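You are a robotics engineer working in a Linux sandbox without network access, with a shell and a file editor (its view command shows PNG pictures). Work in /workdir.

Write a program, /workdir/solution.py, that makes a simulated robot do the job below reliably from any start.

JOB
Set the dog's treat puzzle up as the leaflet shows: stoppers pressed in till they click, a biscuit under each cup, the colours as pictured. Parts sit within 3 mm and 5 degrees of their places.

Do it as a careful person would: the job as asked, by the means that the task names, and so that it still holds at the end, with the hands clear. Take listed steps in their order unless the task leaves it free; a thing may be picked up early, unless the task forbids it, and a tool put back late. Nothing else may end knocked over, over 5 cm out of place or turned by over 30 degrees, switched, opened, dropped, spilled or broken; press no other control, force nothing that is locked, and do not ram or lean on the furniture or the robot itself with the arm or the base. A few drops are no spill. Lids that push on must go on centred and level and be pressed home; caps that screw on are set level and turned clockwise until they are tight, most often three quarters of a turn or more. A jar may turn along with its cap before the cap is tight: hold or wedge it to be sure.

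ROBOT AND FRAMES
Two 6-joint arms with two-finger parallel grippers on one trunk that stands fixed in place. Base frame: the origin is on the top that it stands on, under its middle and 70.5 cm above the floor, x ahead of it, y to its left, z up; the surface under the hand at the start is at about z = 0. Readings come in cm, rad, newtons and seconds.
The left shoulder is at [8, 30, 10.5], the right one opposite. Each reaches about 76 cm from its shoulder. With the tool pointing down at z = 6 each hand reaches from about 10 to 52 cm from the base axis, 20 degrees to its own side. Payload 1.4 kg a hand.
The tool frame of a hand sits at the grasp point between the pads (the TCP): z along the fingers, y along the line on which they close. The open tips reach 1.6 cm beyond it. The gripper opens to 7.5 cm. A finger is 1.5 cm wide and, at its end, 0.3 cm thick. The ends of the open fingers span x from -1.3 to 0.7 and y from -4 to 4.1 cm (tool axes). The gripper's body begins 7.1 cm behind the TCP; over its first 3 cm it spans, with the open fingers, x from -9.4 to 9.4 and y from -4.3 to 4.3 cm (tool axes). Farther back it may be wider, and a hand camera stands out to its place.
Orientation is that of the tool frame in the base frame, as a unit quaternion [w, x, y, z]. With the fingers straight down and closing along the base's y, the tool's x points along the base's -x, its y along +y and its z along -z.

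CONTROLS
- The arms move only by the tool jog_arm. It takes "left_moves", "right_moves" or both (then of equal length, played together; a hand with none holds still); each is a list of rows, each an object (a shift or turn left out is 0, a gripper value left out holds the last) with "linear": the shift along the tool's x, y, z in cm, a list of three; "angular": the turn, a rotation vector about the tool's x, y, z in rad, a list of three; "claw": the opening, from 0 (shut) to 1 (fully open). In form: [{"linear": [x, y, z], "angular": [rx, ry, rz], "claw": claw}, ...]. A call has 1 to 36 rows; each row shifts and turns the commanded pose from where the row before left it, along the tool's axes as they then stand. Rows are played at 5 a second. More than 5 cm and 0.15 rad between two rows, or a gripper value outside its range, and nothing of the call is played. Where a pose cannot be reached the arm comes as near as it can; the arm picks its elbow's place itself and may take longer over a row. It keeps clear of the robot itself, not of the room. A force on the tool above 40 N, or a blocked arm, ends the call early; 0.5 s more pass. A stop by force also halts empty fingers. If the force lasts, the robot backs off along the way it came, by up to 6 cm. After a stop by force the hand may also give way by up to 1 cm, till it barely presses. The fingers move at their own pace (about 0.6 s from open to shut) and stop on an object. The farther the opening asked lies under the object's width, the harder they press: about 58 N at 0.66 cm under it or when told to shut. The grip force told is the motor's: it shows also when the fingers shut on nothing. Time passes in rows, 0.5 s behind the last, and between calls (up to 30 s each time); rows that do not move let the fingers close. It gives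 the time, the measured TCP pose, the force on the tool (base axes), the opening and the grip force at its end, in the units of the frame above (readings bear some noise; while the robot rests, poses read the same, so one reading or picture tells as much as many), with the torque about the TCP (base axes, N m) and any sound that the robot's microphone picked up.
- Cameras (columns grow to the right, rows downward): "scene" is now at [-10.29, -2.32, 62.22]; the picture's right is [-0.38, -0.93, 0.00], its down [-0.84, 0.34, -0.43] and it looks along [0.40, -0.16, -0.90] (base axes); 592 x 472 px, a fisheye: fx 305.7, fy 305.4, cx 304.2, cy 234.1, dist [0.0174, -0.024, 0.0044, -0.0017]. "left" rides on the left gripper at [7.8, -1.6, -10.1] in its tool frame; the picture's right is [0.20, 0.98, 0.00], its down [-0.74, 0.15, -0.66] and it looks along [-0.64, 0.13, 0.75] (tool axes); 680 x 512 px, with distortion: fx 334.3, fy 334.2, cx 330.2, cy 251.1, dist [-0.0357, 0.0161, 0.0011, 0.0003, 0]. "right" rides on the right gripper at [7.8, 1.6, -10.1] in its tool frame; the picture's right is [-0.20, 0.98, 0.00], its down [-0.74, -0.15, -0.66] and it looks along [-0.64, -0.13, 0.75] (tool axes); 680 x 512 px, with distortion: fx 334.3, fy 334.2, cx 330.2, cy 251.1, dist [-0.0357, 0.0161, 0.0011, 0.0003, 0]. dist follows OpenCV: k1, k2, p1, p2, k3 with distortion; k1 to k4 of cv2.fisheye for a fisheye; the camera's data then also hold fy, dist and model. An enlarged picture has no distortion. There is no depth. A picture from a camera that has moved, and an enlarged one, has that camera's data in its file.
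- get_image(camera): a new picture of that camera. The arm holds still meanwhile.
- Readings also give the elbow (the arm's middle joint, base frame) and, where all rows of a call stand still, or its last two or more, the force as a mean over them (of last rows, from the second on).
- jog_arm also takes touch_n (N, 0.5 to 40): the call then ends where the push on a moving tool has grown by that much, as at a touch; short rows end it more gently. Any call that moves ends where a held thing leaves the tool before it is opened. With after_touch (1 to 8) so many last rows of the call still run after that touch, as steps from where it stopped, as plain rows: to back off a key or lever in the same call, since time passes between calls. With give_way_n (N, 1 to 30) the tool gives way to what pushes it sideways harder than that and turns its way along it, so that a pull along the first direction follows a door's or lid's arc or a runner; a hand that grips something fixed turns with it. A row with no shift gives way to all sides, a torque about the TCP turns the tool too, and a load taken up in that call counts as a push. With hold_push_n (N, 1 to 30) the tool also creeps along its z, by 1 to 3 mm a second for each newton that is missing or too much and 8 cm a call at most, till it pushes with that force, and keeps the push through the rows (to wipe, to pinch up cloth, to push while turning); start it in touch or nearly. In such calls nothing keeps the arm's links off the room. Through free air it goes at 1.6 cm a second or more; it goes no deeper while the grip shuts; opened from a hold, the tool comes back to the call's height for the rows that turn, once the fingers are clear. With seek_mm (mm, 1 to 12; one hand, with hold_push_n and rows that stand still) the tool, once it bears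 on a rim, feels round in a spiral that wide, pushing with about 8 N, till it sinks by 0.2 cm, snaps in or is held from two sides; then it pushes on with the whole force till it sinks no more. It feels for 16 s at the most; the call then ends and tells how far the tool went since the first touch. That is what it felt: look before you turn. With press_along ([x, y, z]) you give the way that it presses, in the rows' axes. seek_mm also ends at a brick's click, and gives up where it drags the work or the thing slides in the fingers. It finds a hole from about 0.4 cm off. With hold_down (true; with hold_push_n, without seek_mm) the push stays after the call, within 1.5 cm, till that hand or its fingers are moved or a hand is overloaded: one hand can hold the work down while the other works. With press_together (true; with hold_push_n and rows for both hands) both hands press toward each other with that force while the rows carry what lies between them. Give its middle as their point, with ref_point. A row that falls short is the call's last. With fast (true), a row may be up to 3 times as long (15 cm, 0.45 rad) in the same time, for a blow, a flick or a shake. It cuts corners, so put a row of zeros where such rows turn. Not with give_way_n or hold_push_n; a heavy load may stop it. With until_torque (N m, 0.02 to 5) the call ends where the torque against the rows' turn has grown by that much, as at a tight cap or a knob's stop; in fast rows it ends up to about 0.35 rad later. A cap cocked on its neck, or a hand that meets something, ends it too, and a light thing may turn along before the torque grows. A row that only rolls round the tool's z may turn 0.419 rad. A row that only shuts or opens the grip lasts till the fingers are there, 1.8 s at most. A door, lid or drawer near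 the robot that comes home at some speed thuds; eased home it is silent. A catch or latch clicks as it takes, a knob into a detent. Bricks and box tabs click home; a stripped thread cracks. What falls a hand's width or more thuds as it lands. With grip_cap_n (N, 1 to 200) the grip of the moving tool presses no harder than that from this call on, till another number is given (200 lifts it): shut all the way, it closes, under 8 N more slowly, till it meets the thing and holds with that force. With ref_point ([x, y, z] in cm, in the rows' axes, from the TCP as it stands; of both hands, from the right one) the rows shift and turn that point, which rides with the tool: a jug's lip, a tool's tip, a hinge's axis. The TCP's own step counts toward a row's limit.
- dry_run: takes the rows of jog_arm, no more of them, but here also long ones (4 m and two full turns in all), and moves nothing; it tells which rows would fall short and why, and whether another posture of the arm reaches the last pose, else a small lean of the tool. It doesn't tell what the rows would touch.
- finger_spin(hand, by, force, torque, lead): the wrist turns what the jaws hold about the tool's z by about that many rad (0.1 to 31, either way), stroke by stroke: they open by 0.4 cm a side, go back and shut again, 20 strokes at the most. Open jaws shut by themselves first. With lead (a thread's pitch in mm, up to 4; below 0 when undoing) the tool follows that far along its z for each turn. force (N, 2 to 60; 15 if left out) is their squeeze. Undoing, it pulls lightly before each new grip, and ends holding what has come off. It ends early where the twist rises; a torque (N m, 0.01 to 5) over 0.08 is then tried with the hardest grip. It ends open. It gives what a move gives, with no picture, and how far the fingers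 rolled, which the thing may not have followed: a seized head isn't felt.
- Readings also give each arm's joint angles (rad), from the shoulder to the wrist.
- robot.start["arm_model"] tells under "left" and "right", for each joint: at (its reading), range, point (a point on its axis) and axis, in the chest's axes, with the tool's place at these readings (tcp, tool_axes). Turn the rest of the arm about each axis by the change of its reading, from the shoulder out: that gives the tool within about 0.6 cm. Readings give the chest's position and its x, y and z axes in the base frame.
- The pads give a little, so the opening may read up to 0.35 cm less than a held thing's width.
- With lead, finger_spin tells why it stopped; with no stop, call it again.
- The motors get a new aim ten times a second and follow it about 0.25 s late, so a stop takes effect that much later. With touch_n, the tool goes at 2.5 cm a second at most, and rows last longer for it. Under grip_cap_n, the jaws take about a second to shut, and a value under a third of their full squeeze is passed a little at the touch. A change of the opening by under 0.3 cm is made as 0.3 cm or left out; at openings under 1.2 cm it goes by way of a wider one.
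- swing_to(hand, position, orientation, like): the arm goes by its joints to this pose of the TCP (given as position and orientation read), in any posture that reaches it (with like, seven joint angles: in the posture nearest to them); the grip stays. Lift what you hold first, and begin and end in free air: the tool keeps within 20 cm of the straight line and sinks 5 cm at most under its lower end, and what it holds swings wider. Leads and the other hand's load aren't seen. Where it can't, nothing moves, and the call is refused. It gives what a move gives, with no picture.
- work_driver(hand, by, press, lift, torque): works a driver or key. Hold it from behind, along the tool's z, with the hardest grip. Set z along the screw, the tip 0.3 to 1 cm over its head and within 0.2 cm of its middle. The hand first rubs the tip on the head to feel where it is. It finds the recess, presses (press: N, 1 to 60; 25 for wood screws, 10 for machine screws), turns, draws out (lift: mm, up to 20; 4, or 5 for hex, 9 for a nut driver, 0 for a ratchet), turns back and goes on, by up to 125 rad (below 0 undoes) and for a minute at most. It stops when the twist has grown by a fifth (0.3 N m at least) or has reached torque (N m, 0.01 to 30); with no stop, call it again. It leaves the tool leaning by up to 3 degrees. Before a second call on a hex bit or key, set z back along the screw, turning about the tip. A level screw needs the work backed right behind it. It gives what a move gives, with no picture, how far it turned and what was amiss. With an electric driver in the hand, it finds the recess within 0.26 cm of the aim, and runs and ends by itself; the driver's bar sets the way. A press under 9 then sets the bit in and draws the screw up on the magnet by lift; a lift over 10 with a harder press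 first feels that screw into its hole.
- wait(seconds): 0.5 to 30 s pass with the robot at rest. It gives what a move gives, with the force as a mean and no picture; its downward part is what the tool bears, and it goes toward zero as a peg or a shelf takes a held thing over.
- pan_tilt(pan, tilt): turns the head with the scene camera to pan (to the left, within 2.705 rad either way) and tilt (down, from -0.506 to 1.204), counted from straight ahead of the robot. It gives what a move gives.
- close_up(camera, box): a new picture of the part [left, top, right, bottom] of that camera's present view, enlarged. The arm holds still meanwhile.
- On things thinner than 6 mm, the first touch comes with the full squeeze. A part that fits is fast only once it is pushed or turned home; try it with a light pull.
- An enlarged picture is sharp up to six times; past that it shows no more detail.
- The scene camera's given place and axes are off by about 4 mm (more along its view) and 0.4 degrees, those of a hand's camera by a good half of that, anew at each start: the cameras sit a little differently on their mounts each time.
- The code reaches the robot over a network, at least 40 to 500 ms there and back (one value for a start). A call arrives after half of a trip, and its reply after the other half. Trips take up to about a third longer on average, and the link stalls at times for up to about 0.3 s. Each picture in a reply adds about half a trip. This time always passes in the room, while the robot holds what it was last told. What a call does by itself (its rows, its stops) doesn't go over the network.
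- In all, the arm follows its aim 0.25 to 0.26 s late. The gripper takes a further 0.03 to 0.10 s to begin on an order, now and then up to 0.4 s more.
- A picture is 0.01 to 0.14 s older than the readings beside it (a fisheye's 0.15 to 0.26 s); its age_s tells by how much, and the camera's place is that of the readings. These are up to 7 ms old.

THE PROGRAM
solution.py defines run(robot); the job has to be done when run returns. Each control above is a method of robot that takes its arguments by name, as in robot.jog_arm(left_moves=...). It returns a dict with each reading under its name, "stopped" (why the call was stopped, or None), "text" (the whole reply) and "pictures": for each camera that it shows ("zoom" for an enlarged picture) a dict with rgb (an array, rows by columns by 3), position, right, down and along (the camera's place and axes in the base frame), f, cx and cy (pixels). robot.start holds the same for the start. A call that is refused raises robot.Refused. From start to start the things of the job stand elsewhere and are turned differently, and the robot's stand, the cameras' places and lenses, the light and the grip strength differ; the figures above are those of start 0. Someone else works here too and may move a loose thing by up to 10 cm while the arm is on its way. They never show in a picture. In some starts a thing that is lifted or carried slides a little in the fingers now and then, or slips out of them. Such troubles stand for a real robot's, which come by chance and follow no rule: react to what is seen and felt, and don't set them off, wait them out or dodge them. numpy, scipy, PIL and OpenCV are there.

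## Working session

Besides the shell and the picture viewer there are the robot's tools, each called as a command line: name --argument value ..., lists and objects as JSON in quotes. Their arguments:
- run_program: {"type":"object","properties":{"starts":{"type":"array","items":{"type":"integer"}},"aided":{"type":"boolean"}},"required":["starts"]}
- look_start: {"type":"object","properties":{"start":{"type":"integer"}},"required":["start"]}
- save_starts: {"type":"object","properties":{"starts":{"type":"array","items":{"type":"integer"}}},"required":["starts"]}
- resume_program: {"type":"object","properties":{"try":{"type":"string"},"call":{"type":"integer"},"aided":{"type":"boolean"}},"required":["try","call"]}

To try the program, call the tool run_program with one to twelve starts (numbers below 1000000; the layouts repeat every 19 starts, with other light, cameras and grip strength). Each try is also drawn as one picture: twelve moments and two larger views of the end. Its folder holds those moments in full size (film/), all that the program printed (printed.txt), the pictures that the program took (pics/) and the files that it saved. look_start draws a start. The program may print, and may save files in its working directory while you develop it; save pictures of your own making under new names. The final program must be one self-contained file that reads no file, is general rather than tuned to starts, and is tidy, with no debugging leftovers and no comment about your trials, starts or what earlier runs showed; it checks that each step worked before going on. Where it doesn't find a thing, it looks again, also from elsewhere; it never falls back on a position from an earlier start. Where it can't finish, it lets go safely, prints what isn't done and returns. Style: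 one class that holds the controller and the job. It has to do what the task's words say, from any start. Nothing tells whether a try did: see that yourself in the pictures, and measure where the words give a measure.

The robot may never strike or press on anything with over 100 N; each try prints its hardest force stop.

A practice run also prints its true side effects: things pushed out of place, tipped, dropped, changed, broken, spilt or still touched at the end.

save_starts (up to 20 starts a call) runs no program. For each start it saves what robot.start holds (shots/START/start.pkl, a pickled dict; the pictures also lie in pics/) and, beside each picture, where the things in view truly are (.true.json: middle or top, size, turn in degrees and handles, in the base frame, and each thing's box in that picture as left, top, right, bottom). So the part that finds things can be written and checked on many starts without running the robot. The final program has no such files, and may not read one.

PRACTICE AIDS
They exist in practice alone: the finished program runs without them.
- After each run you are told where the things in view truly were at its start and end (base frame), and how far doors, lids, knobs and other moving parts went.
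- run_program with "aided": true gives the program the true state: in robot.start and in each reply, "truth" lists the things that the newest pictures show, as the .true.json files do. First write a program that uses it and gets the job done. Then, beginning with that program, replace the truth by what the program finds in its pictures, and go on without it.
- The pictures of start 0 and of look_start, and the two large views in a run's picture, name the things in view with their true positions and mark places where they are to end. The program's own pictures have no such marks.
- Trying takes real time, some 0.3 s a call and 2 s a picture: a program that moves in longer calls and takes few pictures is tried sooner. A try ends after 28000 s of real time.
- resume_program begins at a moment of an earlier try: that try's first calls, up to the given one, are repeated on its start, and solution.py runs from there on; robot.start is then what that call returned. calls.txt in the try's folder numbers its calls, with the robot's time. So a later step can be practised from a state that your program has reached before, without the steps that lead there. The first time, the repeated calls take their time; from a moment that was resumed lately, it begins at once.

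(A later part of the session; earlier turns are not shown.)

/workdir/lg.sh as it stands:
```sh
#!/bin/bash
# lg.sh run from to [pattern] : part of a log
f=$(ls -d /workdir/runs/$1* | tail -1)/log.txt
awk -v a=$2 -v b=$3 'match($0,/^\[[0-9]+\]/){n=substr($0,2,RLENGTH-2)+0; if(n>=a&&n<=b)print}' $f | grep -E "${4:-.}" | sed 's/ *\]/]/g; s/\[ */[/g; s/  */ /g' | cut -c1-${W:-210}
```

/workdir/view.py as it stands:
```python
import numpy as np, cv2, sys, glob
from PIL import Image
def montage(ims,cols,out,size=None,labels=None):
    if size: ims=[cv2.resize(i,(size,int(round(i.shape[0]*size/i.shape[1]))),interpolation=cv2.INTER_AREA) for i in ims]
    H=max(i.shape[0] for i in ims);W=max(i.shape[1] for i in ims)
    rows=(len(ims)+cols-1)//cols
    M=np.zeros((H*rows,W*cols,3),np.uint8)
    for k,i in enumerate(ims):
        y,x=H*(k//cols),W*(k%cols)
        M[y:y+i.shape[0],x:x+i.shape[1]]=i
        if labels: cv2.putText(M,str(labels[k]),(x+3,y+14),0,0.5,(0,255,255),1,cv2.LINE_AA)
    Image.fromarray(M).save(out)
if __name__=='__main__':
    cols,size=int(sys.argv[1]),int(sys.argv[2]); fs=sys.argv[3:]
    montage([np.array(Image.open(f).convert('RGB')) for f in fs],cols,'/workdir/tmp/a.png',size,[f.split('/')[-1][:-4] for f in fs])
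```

```bash
cd /workdir && cat refit.py; nproc; W=170 ./lg.sh 042_start6 58 76 'fit|MEAS|CONF|OFFS'; python3 show.py 042_start6 4 420 60:230,0,430,380 65:230,0,430,380 67:230,0,430,380 75:230,0,430,380 2>&1 | tail -1
```

```text
"""Offline access to the fits of a run."""
import sys,glob,pickle,json,numpy as np
from PIL import Image
sys.path.insert(0,'/workdir/tmp')
import core as C
np.set_printoptions(precision=2, suppress=True, linewidth=200)
KINDS={k.name:k for k in C.KIT+[C.BOARD,C.LEAFLET]}
def D6(d): return np.r_[d[:3],np.degrees(d[3:])]
class Run:
    def __init__(s,name):
        s.dir=sorted(glob.glob(f'/workdir/runs/{name}*'))[-1]
        s.fits,s.draw,s.pics=pickle.load(open(s.dir+'/fits.pkl','rb'))[:3]
        s.files=dict(zip(s.pics,sorted((f for f in glob.glob(s.dir+'/pics/*.png') if '/000_' not in f),key=lambda f:int(f.split('/')[-1].split('_')[0]))))
    def view(s,n,T=None):
        f=s.files[n]; p=json.load(open(f[:-4]+'.json')); p['rgb']=np.array(Image.open(f).convert('RGB'))
        v=C.make_view(p); v.side=1 if 'left' in f else -1; v.rgb=p['rgb']
        if T is not None: v.T=T
        return v
    def at(s,n,part=None):
        return [f for f in s.fits if f['views'][0][0]==n and (part is None or f['part']==part)]
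    def setup(s,f,widen=0):
        n,T,h=f['views'][0]; v=s.view(n,T)
        v.hiders=[(C.gripper(abs(g)+widen,None),Tt) for g,Tt in h]
        return v,[(KINDS[k],T) for k,T in f['others'] if k in KINDS]
2
[59] fit upright share 0.48 sight 1.00 col 0.68 at [37.3 -32.91 0.47] yaw -0.3 tilt 0.9 d [-0.09 0.01 0.22 -0.14 -0.27 0.04]
[63] fit upright share 0.54 sight 0.59 col 0.74 at [36.78 -33.03 2.82] yaw 0.1 tilt 1.7 d [-0.28 -0.07 -0.22 -0.01 1.81 0.38]
[65] fit upright share 0.49 sight 0.64 col 0.92 at [33.46 -0.99 4.37] yaw 2.6 tilt 0.3 d [0.06 0.03 -0.39 0.23 -0.09 0.14]
[65] fit board share 0.67 sight 0.42 col 0.98 at [28.75 -9.28 0.13] yaw 2.8 tilt 0.1 d [0.09 0.04 0.13 0.04 -0.04 0.12]
[65] MEASURE upright off [0.13 -0.24 3.33 0.15 -0.23 -0.19] grip [0.45 -0.03 0.48 -0.4 1.7 -0.42]
[65] OFFSET 0.27 3.33 [0.13 -0.24 3.33 0.15 -0.23 -0.19]
[67] fit upright share 0.49 sight 0.64 col 0.93 at [33.3 -0.93 3.63] yaw 2.9 tilt 0.2 d [-0. 0. -0. 0.01 0.02 0.01]
[67] fit board share 0.69 sight 0.41 col 0.99 at [28.74 -9.3 0.12] yaw 2.8 tilt 0.1 d [-0. -0.02 -0.01 0.01 0.02 0.05]
[67] MEASURE upright off [-0.03 -0.17 2.6 -0.29 0.04 0.09] grip [0.45 -0.03 0.48 -0.41 1.73 -0.42]
[67] OFFSET 0.17 2.60 [-0.03 -0.17 2.6 -0.29 0.04 0.09]
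[68] OFFSET 0.17 1.88 [0.05 0.16 1.88 -0.03 -0.07 0.08]
[69] OFFSET 0.03 1.63 [-0.03 0.02 1.63 -0.28 0.03 0.15]
[70] OFFSET 0.12 0.17 [0.08 0.09 0.17 -0.28 0.03 0.15]
[71] OFFSET 0.09 -0.15 [0.08 0.05 -0.15 -0.13 0.03 -0.05]
[75] fit board share 0.65 sight 0.41 col 0.98 at [28.72 -9.31 0.14] yaw 2.8 tilt 0.1 d [-0.02 -0.01 0.01 0.04 0.01 -0.05]
[75] fit upright share 0.46 sight 0.73 col 0.90 at [33.79 -0.8 0.83] yaw 3.2 tilt 0.8 d [0.48 -0.02 -0.22 -0.12 -0.75 0.42]
[75] CONFIRM upright [0.48 -0.02 -0.22 -0.12 -0.75 0.42]
KeyError: 60
```

```bash
cd /workdir && wc -l src/*.py && cat src/d_job.py
```

```text
  502 src/a_geom.py
   92 src/b_parts.py
  146 src/c_arm.py
  557 src/d_job.py
  148 src/z_dev.py
 1445 total


# ---------------------------------------------------------------- the job

SEEN, FOUND = 0.33, 0.42  # how clearly an outline has to show where it is expected, and elsewhere
FELT = 2.5  # N of grip


class TreatPuzzle:
    """Moves the arms, keeps track of the parts and builds the puzzle.

    A step that goes wrong raises RuntimeError; `fit_in` then looks again and repeats it.
    """

    def __init__(self, robot):
        self.robot = robot
        self.arms = [make_arm(robot.start, name) for name in ("left", "right")]
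        self.head_mount = np.eye(4)
        self.board = self.leaflet = None
        self.loose, self.placed, self.steps = [], [], []
        self.note(robot.start)

    # ------------------------------------------------------------ what stands where

    def things(self, *without):
        """Everything known that stands, as (shape, pose)."""
        items = [self.board, self.leaflet, *self.loose, *self.placed]
        return [(item.kind, self.pose_of(item)) for item in items if item and all(item is not w for w in without)]

    def pose_of(self, item):
        return self.board.T @ item.seat if hasattr(item, "seat") else item.T

    def forget(self, item):
        self.loose = [other for other in self.loose if other is not item]
        self.placed = [other for other in self.placed if other is not item]

    def missing(self):
        kinds = list(KIT)
        for item in self.loose + self.placed + [arm.held for arm in self.arms if arm.held]:
            del kinds[next(i for i, kind in enumerate(kinds) if kind is item.kind)]
        return kinds

    def room(self, arm, tool, hand):
        """The free distance round a hand and what it holds, and the height of their lowest point."""
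        bodies = [(hand, tool)] + ([(arm.held.kind, tool @ arm.held.grip)] if arm.held else [])
        lowest = min(carry(T, body.points)[:, 2].min() for body, T in bodies)
        return clearance(bodies, self.things() + ROBOT), lowest

    # ------------------------------------------------------------ moving

    def note(self, reply):
        """Takes over the arms' readings and checks that the hands still have what they held."""
        for arm in self.arms:
            joints = np.array(reply[arm.name + "_joint angles"])[arm.moving]
            arm.q = joints_at(arm, read_tool(reply, arm.name), joints)
            arm.gap, arm.squeeze = reply[arm.name + "_finger_gap"], reply[arm.name + "_gripper_force"]
        for arm in self.arms:
            if arm.held and (arm.gap < arm.held.width - 0.8 or arm.squeeze < 1.2):
                name, arm.held = arm.held.kind.name, None
                raise RuntimeError(f"the {name} has slipped out of the fingers")

    def jog(self, arm, rows, **options):
        """Plays rows and returns the last reply; it ends early where the robot stops."""
        arm.parked = False
        for first in range(0, len(rows), 36):
            reply = self.robot.jog_arm(**{arm.name + "_moves": rows[first:first + 36]}, **options)
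            self.note(reply)
            if reply["stopped"] or "out of reach" in reply["text"]:
                break
        return reply

    def move(self, arm, target, tolerance=0.3, pace=1.5, **options):
        """Moves the tool straight to a pose and tells whether nothing stopped it."""
        for _ in range(3):
            path = glide(arm, arm.q, target, pace)
            if self.jog(arm, rows_along(arm, path), **options)["stopped"]:
                return False
            if distance(tool_at(arm), tool_at(arm, path[-1])) < tolerance:
                break
        return True

    def travel(self, arm, target, gap=None):
        """Lifts the hand as far as needed to pass over everything, and brings it down to a pose."""
        goal = solve(arm, target)
        floor = 17 if self.missing() else 2.5
        hand = gripper(max(arm.gap, gap or 0), arm.side)
        best = None
        for height in range(6, 36, 3):
            up, down = (glide(arm, q, shift(z=max(0, height - tool_at(arm, q)[2, 3])) @ tool_at(arm, q))
                        for q in (arm.q, goal))
            across = sweep(up[-1], down[-1])
            rooms = np.array([self.room(arm, tool_at(arm, q), hand) for q in across[::2] + across[-1:]])
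            spare = min(rooms[:, 0].min() - 1.8, rooms[:, 1].min() - floor)
            if best is None or spare > best[0] + 0.1:
                best = spare, up + across + down[::-1]
            if spare >= 0:
                break
        rows = rows_along(arm, best[1])
        if gap is not None:
            rows[len(rows) // 2]["claw"] = min(gap / 7.5, 1.0)
        if self.jog(arm, rows)["stopped"] or distance(tool_at(arm), tool_at(arm, goal)) > 3:
            raise RuntimeError(f"the {arm.name} arm was stopped on its way")

    def set_gap(self, arm, gap, **options):
        self.jog(arm, [{"claw": min(gap / 7.5, 1.0)}, {}, {}], **options)

    def rise(self, arm):
        """Lifts a hand straight up from among the things."""
        tool = tool_at(arm)
        if tool[2, 3] < 21:
            self.move(arm, shift(z=22 - tool[2, 3]) @ tool, tolerance=2)

    def park(self, arm):
        if not arm.parked:
            yaw = 70 * arm.side
            self.travel(arm, tool_pose(carry(level(arm.points[0] * [1, 1, 0], yaw), (23, 0, 22)), yaw, 24))
            arm.parked = True

    def use(self, arm):
        """Gets the other arms out of this one's way; with None, all arms out of the head's view."""
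        for other in self.arms:
            if other is not arm:
                self.park(other)

    # ------------------------------------------------------------ seeing

    def look(self, arm):
        view = make_view(self.robot.get_image(camera=arm.name)["pictures"][arm.name])
        arm.q = joints_at(arm, view.T @ inverse(arm.read_mount), arm.q - arm.offsets)
        view.T = tool_at(arm) @ arm.mount
        view.hiders = [(gripper(arm.gap + (0.7 if arm.held else 0), None), tool_at(arm))]
        return view

    def overview(self, point, width):
        """An enlarged picture from the head of the stretch of table round a point."""
        self.use(None)
        camera = make_view(self.robot.start["pictures"]["scene"])
        sight = np.asarray(point) - camera.T[:3, 3]
        down = np.arctan2(-sight[2], np.hypot(sight[0], sight[1]))
        self.note(self.robot.pan_tilt(pan=float(np.arctan2(sight[1], sight[0])), tilt=float(min(down, 1.2))))
        half = camera.f[0] * np.arctan(width / 2 / np.linalg.norm(sight))
        box = np.r_[np.maximum(camera.centre - half, 0), np.minimum(camera.centre + half, camera.size)]
        view = make_view(self.robot.close_up(camera="scene", box=box.astype(int).tolist())["pictures"]["zoom"])
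        view.T = view.T @ self.head_mount
        return view

    def look_at(self, arm, point):
        """Takes a picture of a point on the table from as near as is safe."""
        self.use(arm)
        for height in (13, 17, 21, 25):
            target = tool_pose(point, bearing(arm, point), 18) @ shift(z=-height)
            room, lowest = self.room(arm, tool_at(arm, solve(arm, target)), gripper(7.5, arm.side))
            if room > 2.5 and lowest > 17:
                break
        self.travel(arm, target, None if arm.held else 7.5)
        return self.look(arm)

    @staticmethod
    def shows(view, kind, result, others):
        """Whether a fit leaves no doubt that it has found a thing of this kind."""
        return result.share > FOUND and result.sight > 0.4 and colour_match(view, kind, result.T, others) > 0.5

    def detect(self, view, kind, attitudes, places, count, others, spread):
        """Up to `count` poses at which the picture clearly shows a thing of this kind."""
        guesses = [T for T in search(view, kind, attitudes, places, count + 4) if clearance([(kind, T)], others, 0) > -1]
        fits = [fit(view, kind, T, spread, 2.5 * kind.grain, others, tries=3) for T in guesses]
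        poses, middle = [], shift(*kind.middle)
        for result in sorted(fits, key=lambda result: -result.share):
            known = others + [(kind, T) for T in poses]
            twins = [distance(T @ middle, result.T @ middle) for other, T in known if other is kind]
            apart = all(gap > max(2.7, kind.radius / 2) for gap in twins)
            if apart and clearance([(kind, result.T)], known, 0) > -0.6 and self.shows(view, kind, result, others):
                poses.append(result.T)
        return poses[:count]

    def spot(self, view, kind, count, x_range=(10, 48), y_range=(-66, 50)):
        foot = kind.points[:, 2].min()
        attitudes = [level((0, 0, -foot), yaw) for yaw in (range(-90, 90, 10) if kind.period == 180 else [0])]
        places = table_places(x_range, y_range, TRAY_FLOOR, 1.3 * kind.grain)
        spread = 1, 1, 0.25, 0.4, 0.4, 10 if kind.period == 180 else 0.1
        return self.detect(view, kind, attitudes, places, count, self.things(), spread)

    def find_board(self):
        """Finds the board, which lies flat on the table and so also shows how the head's camera is off."""
        attitudes = [level((0, 0, 0), yaw) for yaw in range(-45, 46, 3)]
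        for point in (28, -8, 0), (28, 12, 0), (28, -28, 0):
            view = self.overview(point, 50)
            for guess in search(view, BOARD, attitudes, table_places((10, 50), (-40, 30), 0, 0.65), 5):
                others = [(item.kind, guess @ item.seat) for item in self.placed]
                result = fit(view, BOARD, guess, (2, 2, 1, 0.4, 0.4, 5), 1.25, others, tries=3)
                if self.shows(view, BOARD, result, others):
                    self.board = SimpleNamespace(kind=BOARD, T=level((*result.T[:2, 3], 0), heading(result.T)))
                    self.head_mount = self.head_mount @ inverse(view.T) @ self.board.T @ inverse(result.T) @ view.T
                    return
        raise RuntimeError("the board is nowhere to be seen")

    def read_leaflet(self):
        """The cups in the order of the wells, as the leaflet's view from above has them."""
        attitudes = [level((0, 0, 0), yaw) for yaw in range(-30, 31, 3)]
        places = table_places((25, 60), (-45, 45), 0, 1.0)
        disc, slips = (table_places((-size, size), (-size, size), 0, 0.25) @ PAGE for size in (0.6, 2.0))
        pictured = slips[:, None, None] + PICTURED_WELLS[:, None] + disc
        for point in (50, 15, 10), (50, -10, 10), (45, 30, 10), (50, 5, 5):
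            view = self.overview(point, 62)
            for T in self.detect(view, LEAFLET, attitudes, places, 1, [], (2, 2, 0.3, 0.3, 0.3, 5)):
                self.leaflet = SimpleNamespace(kind=LEAFLET, T=T)
                colours = np.median(sample(view.smooth, project(view, carry(T, pictured))), axis=2)
                matches = [(resemblance(colours, [cup.printed for cup in order]).min(1).max(), order)
                           for order in permutations(CUPS)]
                (match, order), (second, _) = sorted(matches, key=lambda match: -match[0])[:2]
                if match > max(0.2, 1.5 * second):
                    return order
        raise RuntimeError("the leaflet cannot be read")

    def collect(self, view):
        for kind in {kind.name: kind for kind in self.missing()}.values():
            count = sum(other is kind for other in self.missing())
            self.loose += [SimpleNamespace(kind=kind, T=T) for T in self.spot(view, kind, count)]

    def scan(self):
        """Finds the loose parts anew, as far as the head can see them."""
        self.loose = []
        for point in (29, 22, 2), (29, -42, 5), (29, -10, 2):
            if self.missing():
                self.collect(self.overview(point, 46))

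    def hunt(self):
        """Looks for the missing parts with the hands' cameras, from one place after another."""
        left, right = self.arms
        for arm, x, y in (right, 30, -44), (right, 28, -56), (right, 30, -30), (left, 29, 24), (left, 30, 8):
            if self.missing():
                self.collect(self.look_at(arm, np.array([x, y, 0.0])))

    def sight_board(self, arm, view, first):
        """Where a hand's picture has the board; at first the arm's errors may put it far from its place."""
        T = self.board.T
        if first:
            attitudes = [turn((np.array(step) - 1) * 4 * DEG) @ pose(T[:3, :3]) for step in np.ndindex(3, 3, 3)]
            places = T[:3, 3] + np.vstack([table_places((-4, 4), (-4, 4), z, 0.65) for z in (-1.5, 0, 1.5)])
            result = fit(view, BOARD, T, (2, 2, 2, 4, 4, 4), 1.2, starts=search(view, BOARD, attitudes, places, 5), tries=3)
        else:
            wrist = inverse(T) @ tool_at(arm) @ shift(z=-12)
            result = fit(view, BOARD, T, (1, 1, 1, 4, 4, 4), 1.2, pivot=wrist, tries=6)
        if result.share < FOUND:
            if first:
                raise RuntimeError("the board is not where it was")
            return self.sight_board(arm, view, True)
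        return result.T

    def calibrate(self, arm):
        """Finds the camera's place from the fingers, and the arm's errors from three views of the board."""
        self.use(arm)
        sightings = []
        for aside, roll, lean, height in (-4, 0, 16, 12), (10, 30, 35, 18), (6, 40, 5, 9):
            point = carry(self.board.T, (0, aside * arm.side, BOARD_TOP))
            target = tool_pose(point, bearing(arm, point) + roll * arm.side, lean) @ shift(z=-height)
            if sightings:
                self.jog(arm, rows_along(arm, sweep(arm.q, solve(arm, target))))
            else:
                self.travel(arm, target)
            view, tool = self.look(arm), tool_at(arm)
            if not sightings:
                bare = SimpleNamespace(**{**vars(view), "hiders": []})
                fingers = fit(bare, gripper(arm.gap, None), tool, (0.2, 0.2, 0.2, 0.1, 0.1, 0.1), 0.7, pivot=np.eye(4))
                arm.mount = inverse(fingers.T) @ view.T
                view.T = tool @ arm.mount
            joints = arm.q - arm.offsets
            sightings.append((joints, self.board.T @ inverse(self.sight_board(arm, view, not sightings)) @ tool))
            arm.offsets, arm.base = fit_errors(arm, sightings)
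            arm.q = joints + arm.offsets

    def track(self, view, item, reach):
        """Measures a loose part again; if it has been moved, looks round its old place."""
        kind, others = item.kind, self.things(item)
        spread = 1, 1, 0.25, 0.7, 0.7, 6 if kind.period == 180 else 0.1
        result = fit(view, kind, item.T, spread, reach, others, tries=5)
        if self.shows(view, kind, result, others):
            item.T = result.T
            return
        self.forget(item)
        x, y = item.T[:2, 3]
        found = self.spot(view, kind, 1, (x - 12, x + 12), (y - 12, y + 12))
        if not found:
            raise RuntimeError(f"the {kind.name} is not where it was")
        item.T = found[0]
        self.loose.append(item)

    def measure_held(self, arm, view, reach):
        item, tool, others = arm.held, tool_at(arm), self.things()
        result = fit(view, item.kind, tool @ item.taken, (0.6, 0.08, 0.6, 1, 8, 0.7), reach, others,
                     starts=[tool @ item.grip, tool @ item.taken], pivot=inverse(item.taken), tries=5)
        if result.share < SEEN:
            raise RuntimeError(f"the {item.kind.name} is not seen in the fingers")
        item.grip = inverse(tool) @ result.T
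        return result.T

    def measure_seat(self, view, kind, seat, hiders, reach):
        """Where a seat is now, from the board and the parts that it holds."""
        uprights = [item for item in self.placed if item.kind is UPRIGHT]
        others, model = self.things(self.board, *uprights) + hiders, board_with(uprights)
        result = fit(view, model, self.board.T, (0.5, 0.5, 0.3, 0.3, 0.3, 1.5), reach, others, tries=3)
        if kind is not STOPPER:
            if result.share < FOUND:
                raise RuntimeError("the board is not where it was")
            self.board.T = result.T
            return result.T @ seat
        bottle = min((item for item in self.placed if item.kind is BOTTLE), key=lambda item: distance(item.seat, seat))
        others = self.things(bottle) + hiders
        result = fit(view, BOTTLE, result.T @ bottle.seat, (0.2, 0.3, 0.2, 0.7, 4, 1), reach, others, pivot=np.eye(4), tries=3)
        if result.share < SEEN:
            raise RuntimeError("the bottle is not where it was")
        return result.T @ inverse(bottle.seat) @ seat

    # ------------------------------------------------------------ planning

    def best_turn(self, arm, kind, T, grasp, opening, lift, obstacles, strict=True):
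        """The cost and the turn, of those that leave a part at T as it is, that suit the arm best."""
        hand, margin = gripper(grasp.width + opening, arm.side), 0.1 if strict else 0.02
        options = []
        for yaw in range(0, 360, kind.period):
            twist = turn(Z * yaw * DEG)
            tool = T @ twist @ grasp.T
            if abs(wrap(heading(tool) + 180 - bearing(arm, tool[:3, 3]))) < 115:
                q = solve(arm, tool, margin=margin)
                raised = shift(z=lift) @ tool
                if reaches(arm, tool, q) and reaches(arm, raised, solve(arm, raised, q, margin)):
                    cost = ((q[4] - np.pi / 2) / 0.6) ** 2 + q[5] ** 2
                    if kind is STOPPER and T[2, 3] > 10:
                        cost += 6 * (tool[:3, 1] @ self.board.T[:3, 1]) ** 2
                    options.append((cost, twist))
        best = np.inf, None
        for cost, twist in sorted(options, key=lambda option: option[0]):
            if cost < best[0]:
                room = clearance([(hand, T @ twist @ grasp.T)], obstacles + ROBOT, 2)
                if room > (0.25 if strict else -0.2):
                    best = min(best, (cost + 3 * (2 - room) ** 2, twist), key=lambda option: option[0])
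        return best

    def plan(self, item, seat):
        """The arm and the grasp with which a part can both be taken and be put in its seat."""
        kind, best = item.kind, (np.inf, None, None)
        ends = (self.board.T @ seat, 0.8, kind.hover, self.things(item, self.board)), (item.T, 2, 1, self.things(item))
        for arm in sorted(self.arms, key=lambda arm: abs(arm.points[0, 1] - item.T[1, 3])):
            for grasp in sorted(kind.grasps, key=lambda grasp: grasp.cost):
                cost = grasp.cost
                for T, opening, lift, obstacles in ends:
                    if cost < best[0]:
                        more, twist = self.best_turn(arm, kind, T, grasp, opening, lift, obstacles)
                        cost += more
                if cost < best[0]:
                    best = cost, arm, SimpleNamespace(T=twist @ grasp.T, width=grasp.width)
        if best[1] is None:
            raise RuntimeError(f"neither arm can bring the {kind.name} to its place")
        return best[1:]

    # ------------------------------------------------------------ handling

    def standoff(self, kind, T, tool):
        """The pose, drawn back along the fingers, at which their tips are well above the part."""
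        top = carry(T, kind.points)[:, 2].max()
        return tool @ shift(z=-(top + 4.5 - tool[2, 3]) / max(-tool[2, 2], 0.6))

    def close_on(self, arm, kind, width):
        """Shuts the fingers on a part.

        Even a capped grip meets a thing with a jolt. So the fingers take only their smallest step onto a
        brittle part, from a millimetre nearer each time, till they feel it.
        """
        if kind.force:
            self.set_gap(arm, 0, grip_cap_n=kind.force)
            return
        for gap in width + np.array([0.25, 0.15, 0.05, -0.05]):
            rows = [row for step in (0.8, 0, -0.19) for row in ({"claw": (gap + step) / 7.5}, {})]
            self.jog(arm, rows + [{}], grip_cap_n=200)
            if arm.squeeze > FELT:
                return

    def take(self, item, seat):
        kind = item.kind
        for _ in range(4):
            arm, grasp = self.plan(item, seat)
            self.use(arm)
            planned = item.T
            self.travel(arm, self.standoff(kind, item.T, item.T @ grasp.T), grasp.width + 2)
            self.track(self.look(arm), item, 1.2)
            if distance(planned, item.T) < 2 and angle(planned, item.T) < 12:
                break
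        else:
            raise RuntimeError(f"the {kind.name} is seen at another place each time")
        self.move(arm, self.standoff(kind, item.T, item.T @ grasp.T), 0.5)
        self.move(arm, item.T @ grasp.T @ shift(z=-1.8), 0.5, touch_n=12)
        before = item.T
        self.track(self.look(arm), item, 0.5)
        if distance(before, item.T) > 1:
            raise RuntimeError(f"the {kind.name} has moved")
        self.move(arm, item.T @ grasp.T, 0.15, touch_n=10)
        self.close_on(arm, kind, grasp.width)
        if abs(arm.gap - grasp.width) > 0.6 or arm.squeeze < FELT:
            raise RuntimeError(f"the fingers missed the {kind.name}")
        self.forget(item)
        grip = inverse(tool_at(arm)) @ item.T
        item.taken = item.grip = shift(y=-carry(grip, carry(grasp.T, PAD))[1]) @ grip
        item.width, arm.held = grasp.width, item
        self.move(arm, shift(z=3) @ tool_at(arm), 1.0, pace=1.0)
        self.measure_held(arm, self.look(arm), 0.6)
        return arm

    def measure(self, arm, seat, reach):
        """The poses of the held part and of its seat, from one picture."""
        view = self.look(arm)
        held = self.measure_held(arm, view, reach)
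        return held, self.measure_seat(view, arm.held.kind, seat, [(arm.held.kind, held)], reach)

    def bring(self, arm, goal, height, **options):
        """Moves the held part, in one go, to a height straight above a pose."""
        return self.move(arm, shift(z=height) @ goal @ inverse(arm.held.grip), np.inf, **options)

    def offset(self, arm, goal):
        """How far the held part is beside a pose and above it."""
        x, y, z = (tool_at(arm) @ arm.held.grip - goal)[:3, 3]
        return np.hypot(x, y), z

    def align(self, arm, seat):
        """Brings the held part just above its seat and returns the seat's pose.

        Coming down in small steps keeps the joints' friction on one side, so that corrections take effect.
        """
        entry = arm.held.kind.entry
        for _ in range(5):
            held, goal = self.measure(arm, seat, 0.6)
            beside, above = self.offset(arm, goal)
            if beside < 0.4 and above < entry + 1.5 and angle(held, goal) < 2:
                break
            self.bring(arm, goal, entry + 1.0)
        for _ in range(8):
            beside, above = self.offset(arm, goal)
            if beside < 0.08 and above < entry + 0.55:
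                break
            self.bring(arm, goal, max(above - 0.5, min(above, entry + 0.35), entry + 0.15))
        return goal

    def press(self, arm, goal):
        """Pushes the held part ever harder till it is home or clicks, and takes the push off again.

        The uprights lean over under the least sideways force, so the push has to be truly vertical.
        """
        def is_home():
            return "snap" in reply.get("heard", "") if kind is STOPPER else self.offset(arm, goal)[1] < 0.15

        kind, force = arm.held.kind, 0
        path = glide(arm, arm.q, goal @ inverse(arm.held.grip), 0.4)
        rest, step = path[-1], yielding(arm, path[-1], goal[:3, 3])
        reply = self.jog(arm, rows_along(arm, path), **({} if kind is STOPPER else {"touch_n": 6}))
        while force < kind.push and not is_home() and not reply["stopped"]:
            reply = self.jog(arm, rows_along(arm, [rest + step * (force + more) for more in range(5)]))
            force += 4
        home = is_home() or kind is not STOPPER and self.offset(arm, goal)[1] < (0.5 if kind is BISCUIT else 0.27)
        if force:
            self.jog(arm, rows_along(arm, [rest + step * less for less in range(force, -1, -2)]))
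        return home

    def lower(self, arm, seat):
        """Lowers the held part into its seat and tells whether it has gone home."""
        goal = self.align(arm, seat)
        if self.press(arm, goal):
            return True
        self.move(arm, shift(z=arm.held.kind.entry + 1.2 - self.offset(arm, goal)[1]) @ tool_at(arm), 0.5)
        return False

    def put(self, arm, seat):
        item, kind = arm.held, arm.held.kind
        grasp = SimpleNamespace(T=inverse(item.grip), width=item.width)
        _, twist = self.best_turn(arm, kind, self.board.T @ seat, grasp, 0.8, kind.hover, self.things(self.board), False)
        if twist is None:
            raise RuntimeError(f"the {kind.name} has turned in the fingers")
        self.use(arm)
        self.travel(arm, shift(z=kind.hover) @ self.board.T @ seat @ twist @ inverse(item.grip))
        if not any(self.lower(arm, seat @ twist) for _ in range(4)):
            raise RuntimeError(f"the {kind.name} does not go in")
        arm.held = None
        self.set_gap(arm, item.width + 0.8)
        self.move(arm, self.standoff(kind, self.board.T @ seat, tool_at(arm)), 1.5)
        self.confirm(self.look(arm), kind, seat)
        self.placed.append(SimpleNamespace(kind=kind, seat=seat))

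    def confirm(self, view, kind, seat):
        goal = self.measure_seat(view, kind, seat, [(kind, self.board.T @ seat)], 0.6)
        spread = 0.3, 0.3, 0.3, 3, 3, 3 if kind.period == 180 else 0.1
        result = fit(view, kind, goal, spread, 0.6, self.things(), pivot=np.eye(4), tries=5)
        return result.T, goal

    # ------------------------------------------------------------ the steps

    def recover(self):
        """Gets the hands clear and finds everything anew."""
        for arm in self.arms:
            if not arm.parked:
                if not arm.held:
                    self.set_gap(arm, arm.gap + 1)
                self.rise(arm)
        self.find_board()
        self.scan()
        self.hunt()

    def fit_in(self, kind, seat):
        for attempt in range(3):
            try:
                if attempt:
                    self.recover()
                arm = next((arm for arm in self.arms if arm.held), None)
                if arm is None:
                    items = [item for item in self.loose if item.kind is kind]
                    if not items:
                        raise RuntimeError(f"no {kind.name} is to be seen")
                    arm = self.take(min(items, key=lambda item: distance(item.T, self.board.T @ seat)), seat)
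                return self.put(arm, seat)
            except (RuntimeError, self.robot.Refused) as setback:
                print(f"Setback: {setback}")
        raise RuntimeError(f"the {kind.name} could not be put in its place")

    def prepare(self):
        for arm in self.arms:
            self.rise(arm)
        self.find_board()
        cups = self.read_leaflet()
        self.scan()
        for _ in range(3):
            try:
                before = self.board.T
                for arm in self.arms:
                    self.calibrate(arm)
            except RuntimeError as setback:
                print(f"Setback: {setback}")
                before = None
            self.find_board()
            if before is not None and distance(before, self.board.T) < 0.3 and angle(before, self.board.T) < 1:
                break
        else:
            raise RuntimeError("the arms could not be calibrated")
        self.hunt()
        self.steps = [(UPRIGHT, seat) for seat in MORTISES] + [(BOTTLE, seat) for seat in CRADLES]
        self.steps += [(STOPPER, seat @ MOUTH) for seat in CRADLES] + [(BISCUIT, seat) for seat in HOLLOWS[::-1]]
        self.steps += list(zip(cups, WELLS))[::-1]

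    def undone(self):
        return [(kind, seat) for kind, seat in self.steps
                if not any(item.kind is kind and item.seat is seat for item in self.placed)]

    def build(self):
        self.prepare()
        while self.undone():
            self.fit_in(*self.undone()[0])
        self.use(None)


def run(robot):
    TreatPuzzle(robot).build()
```

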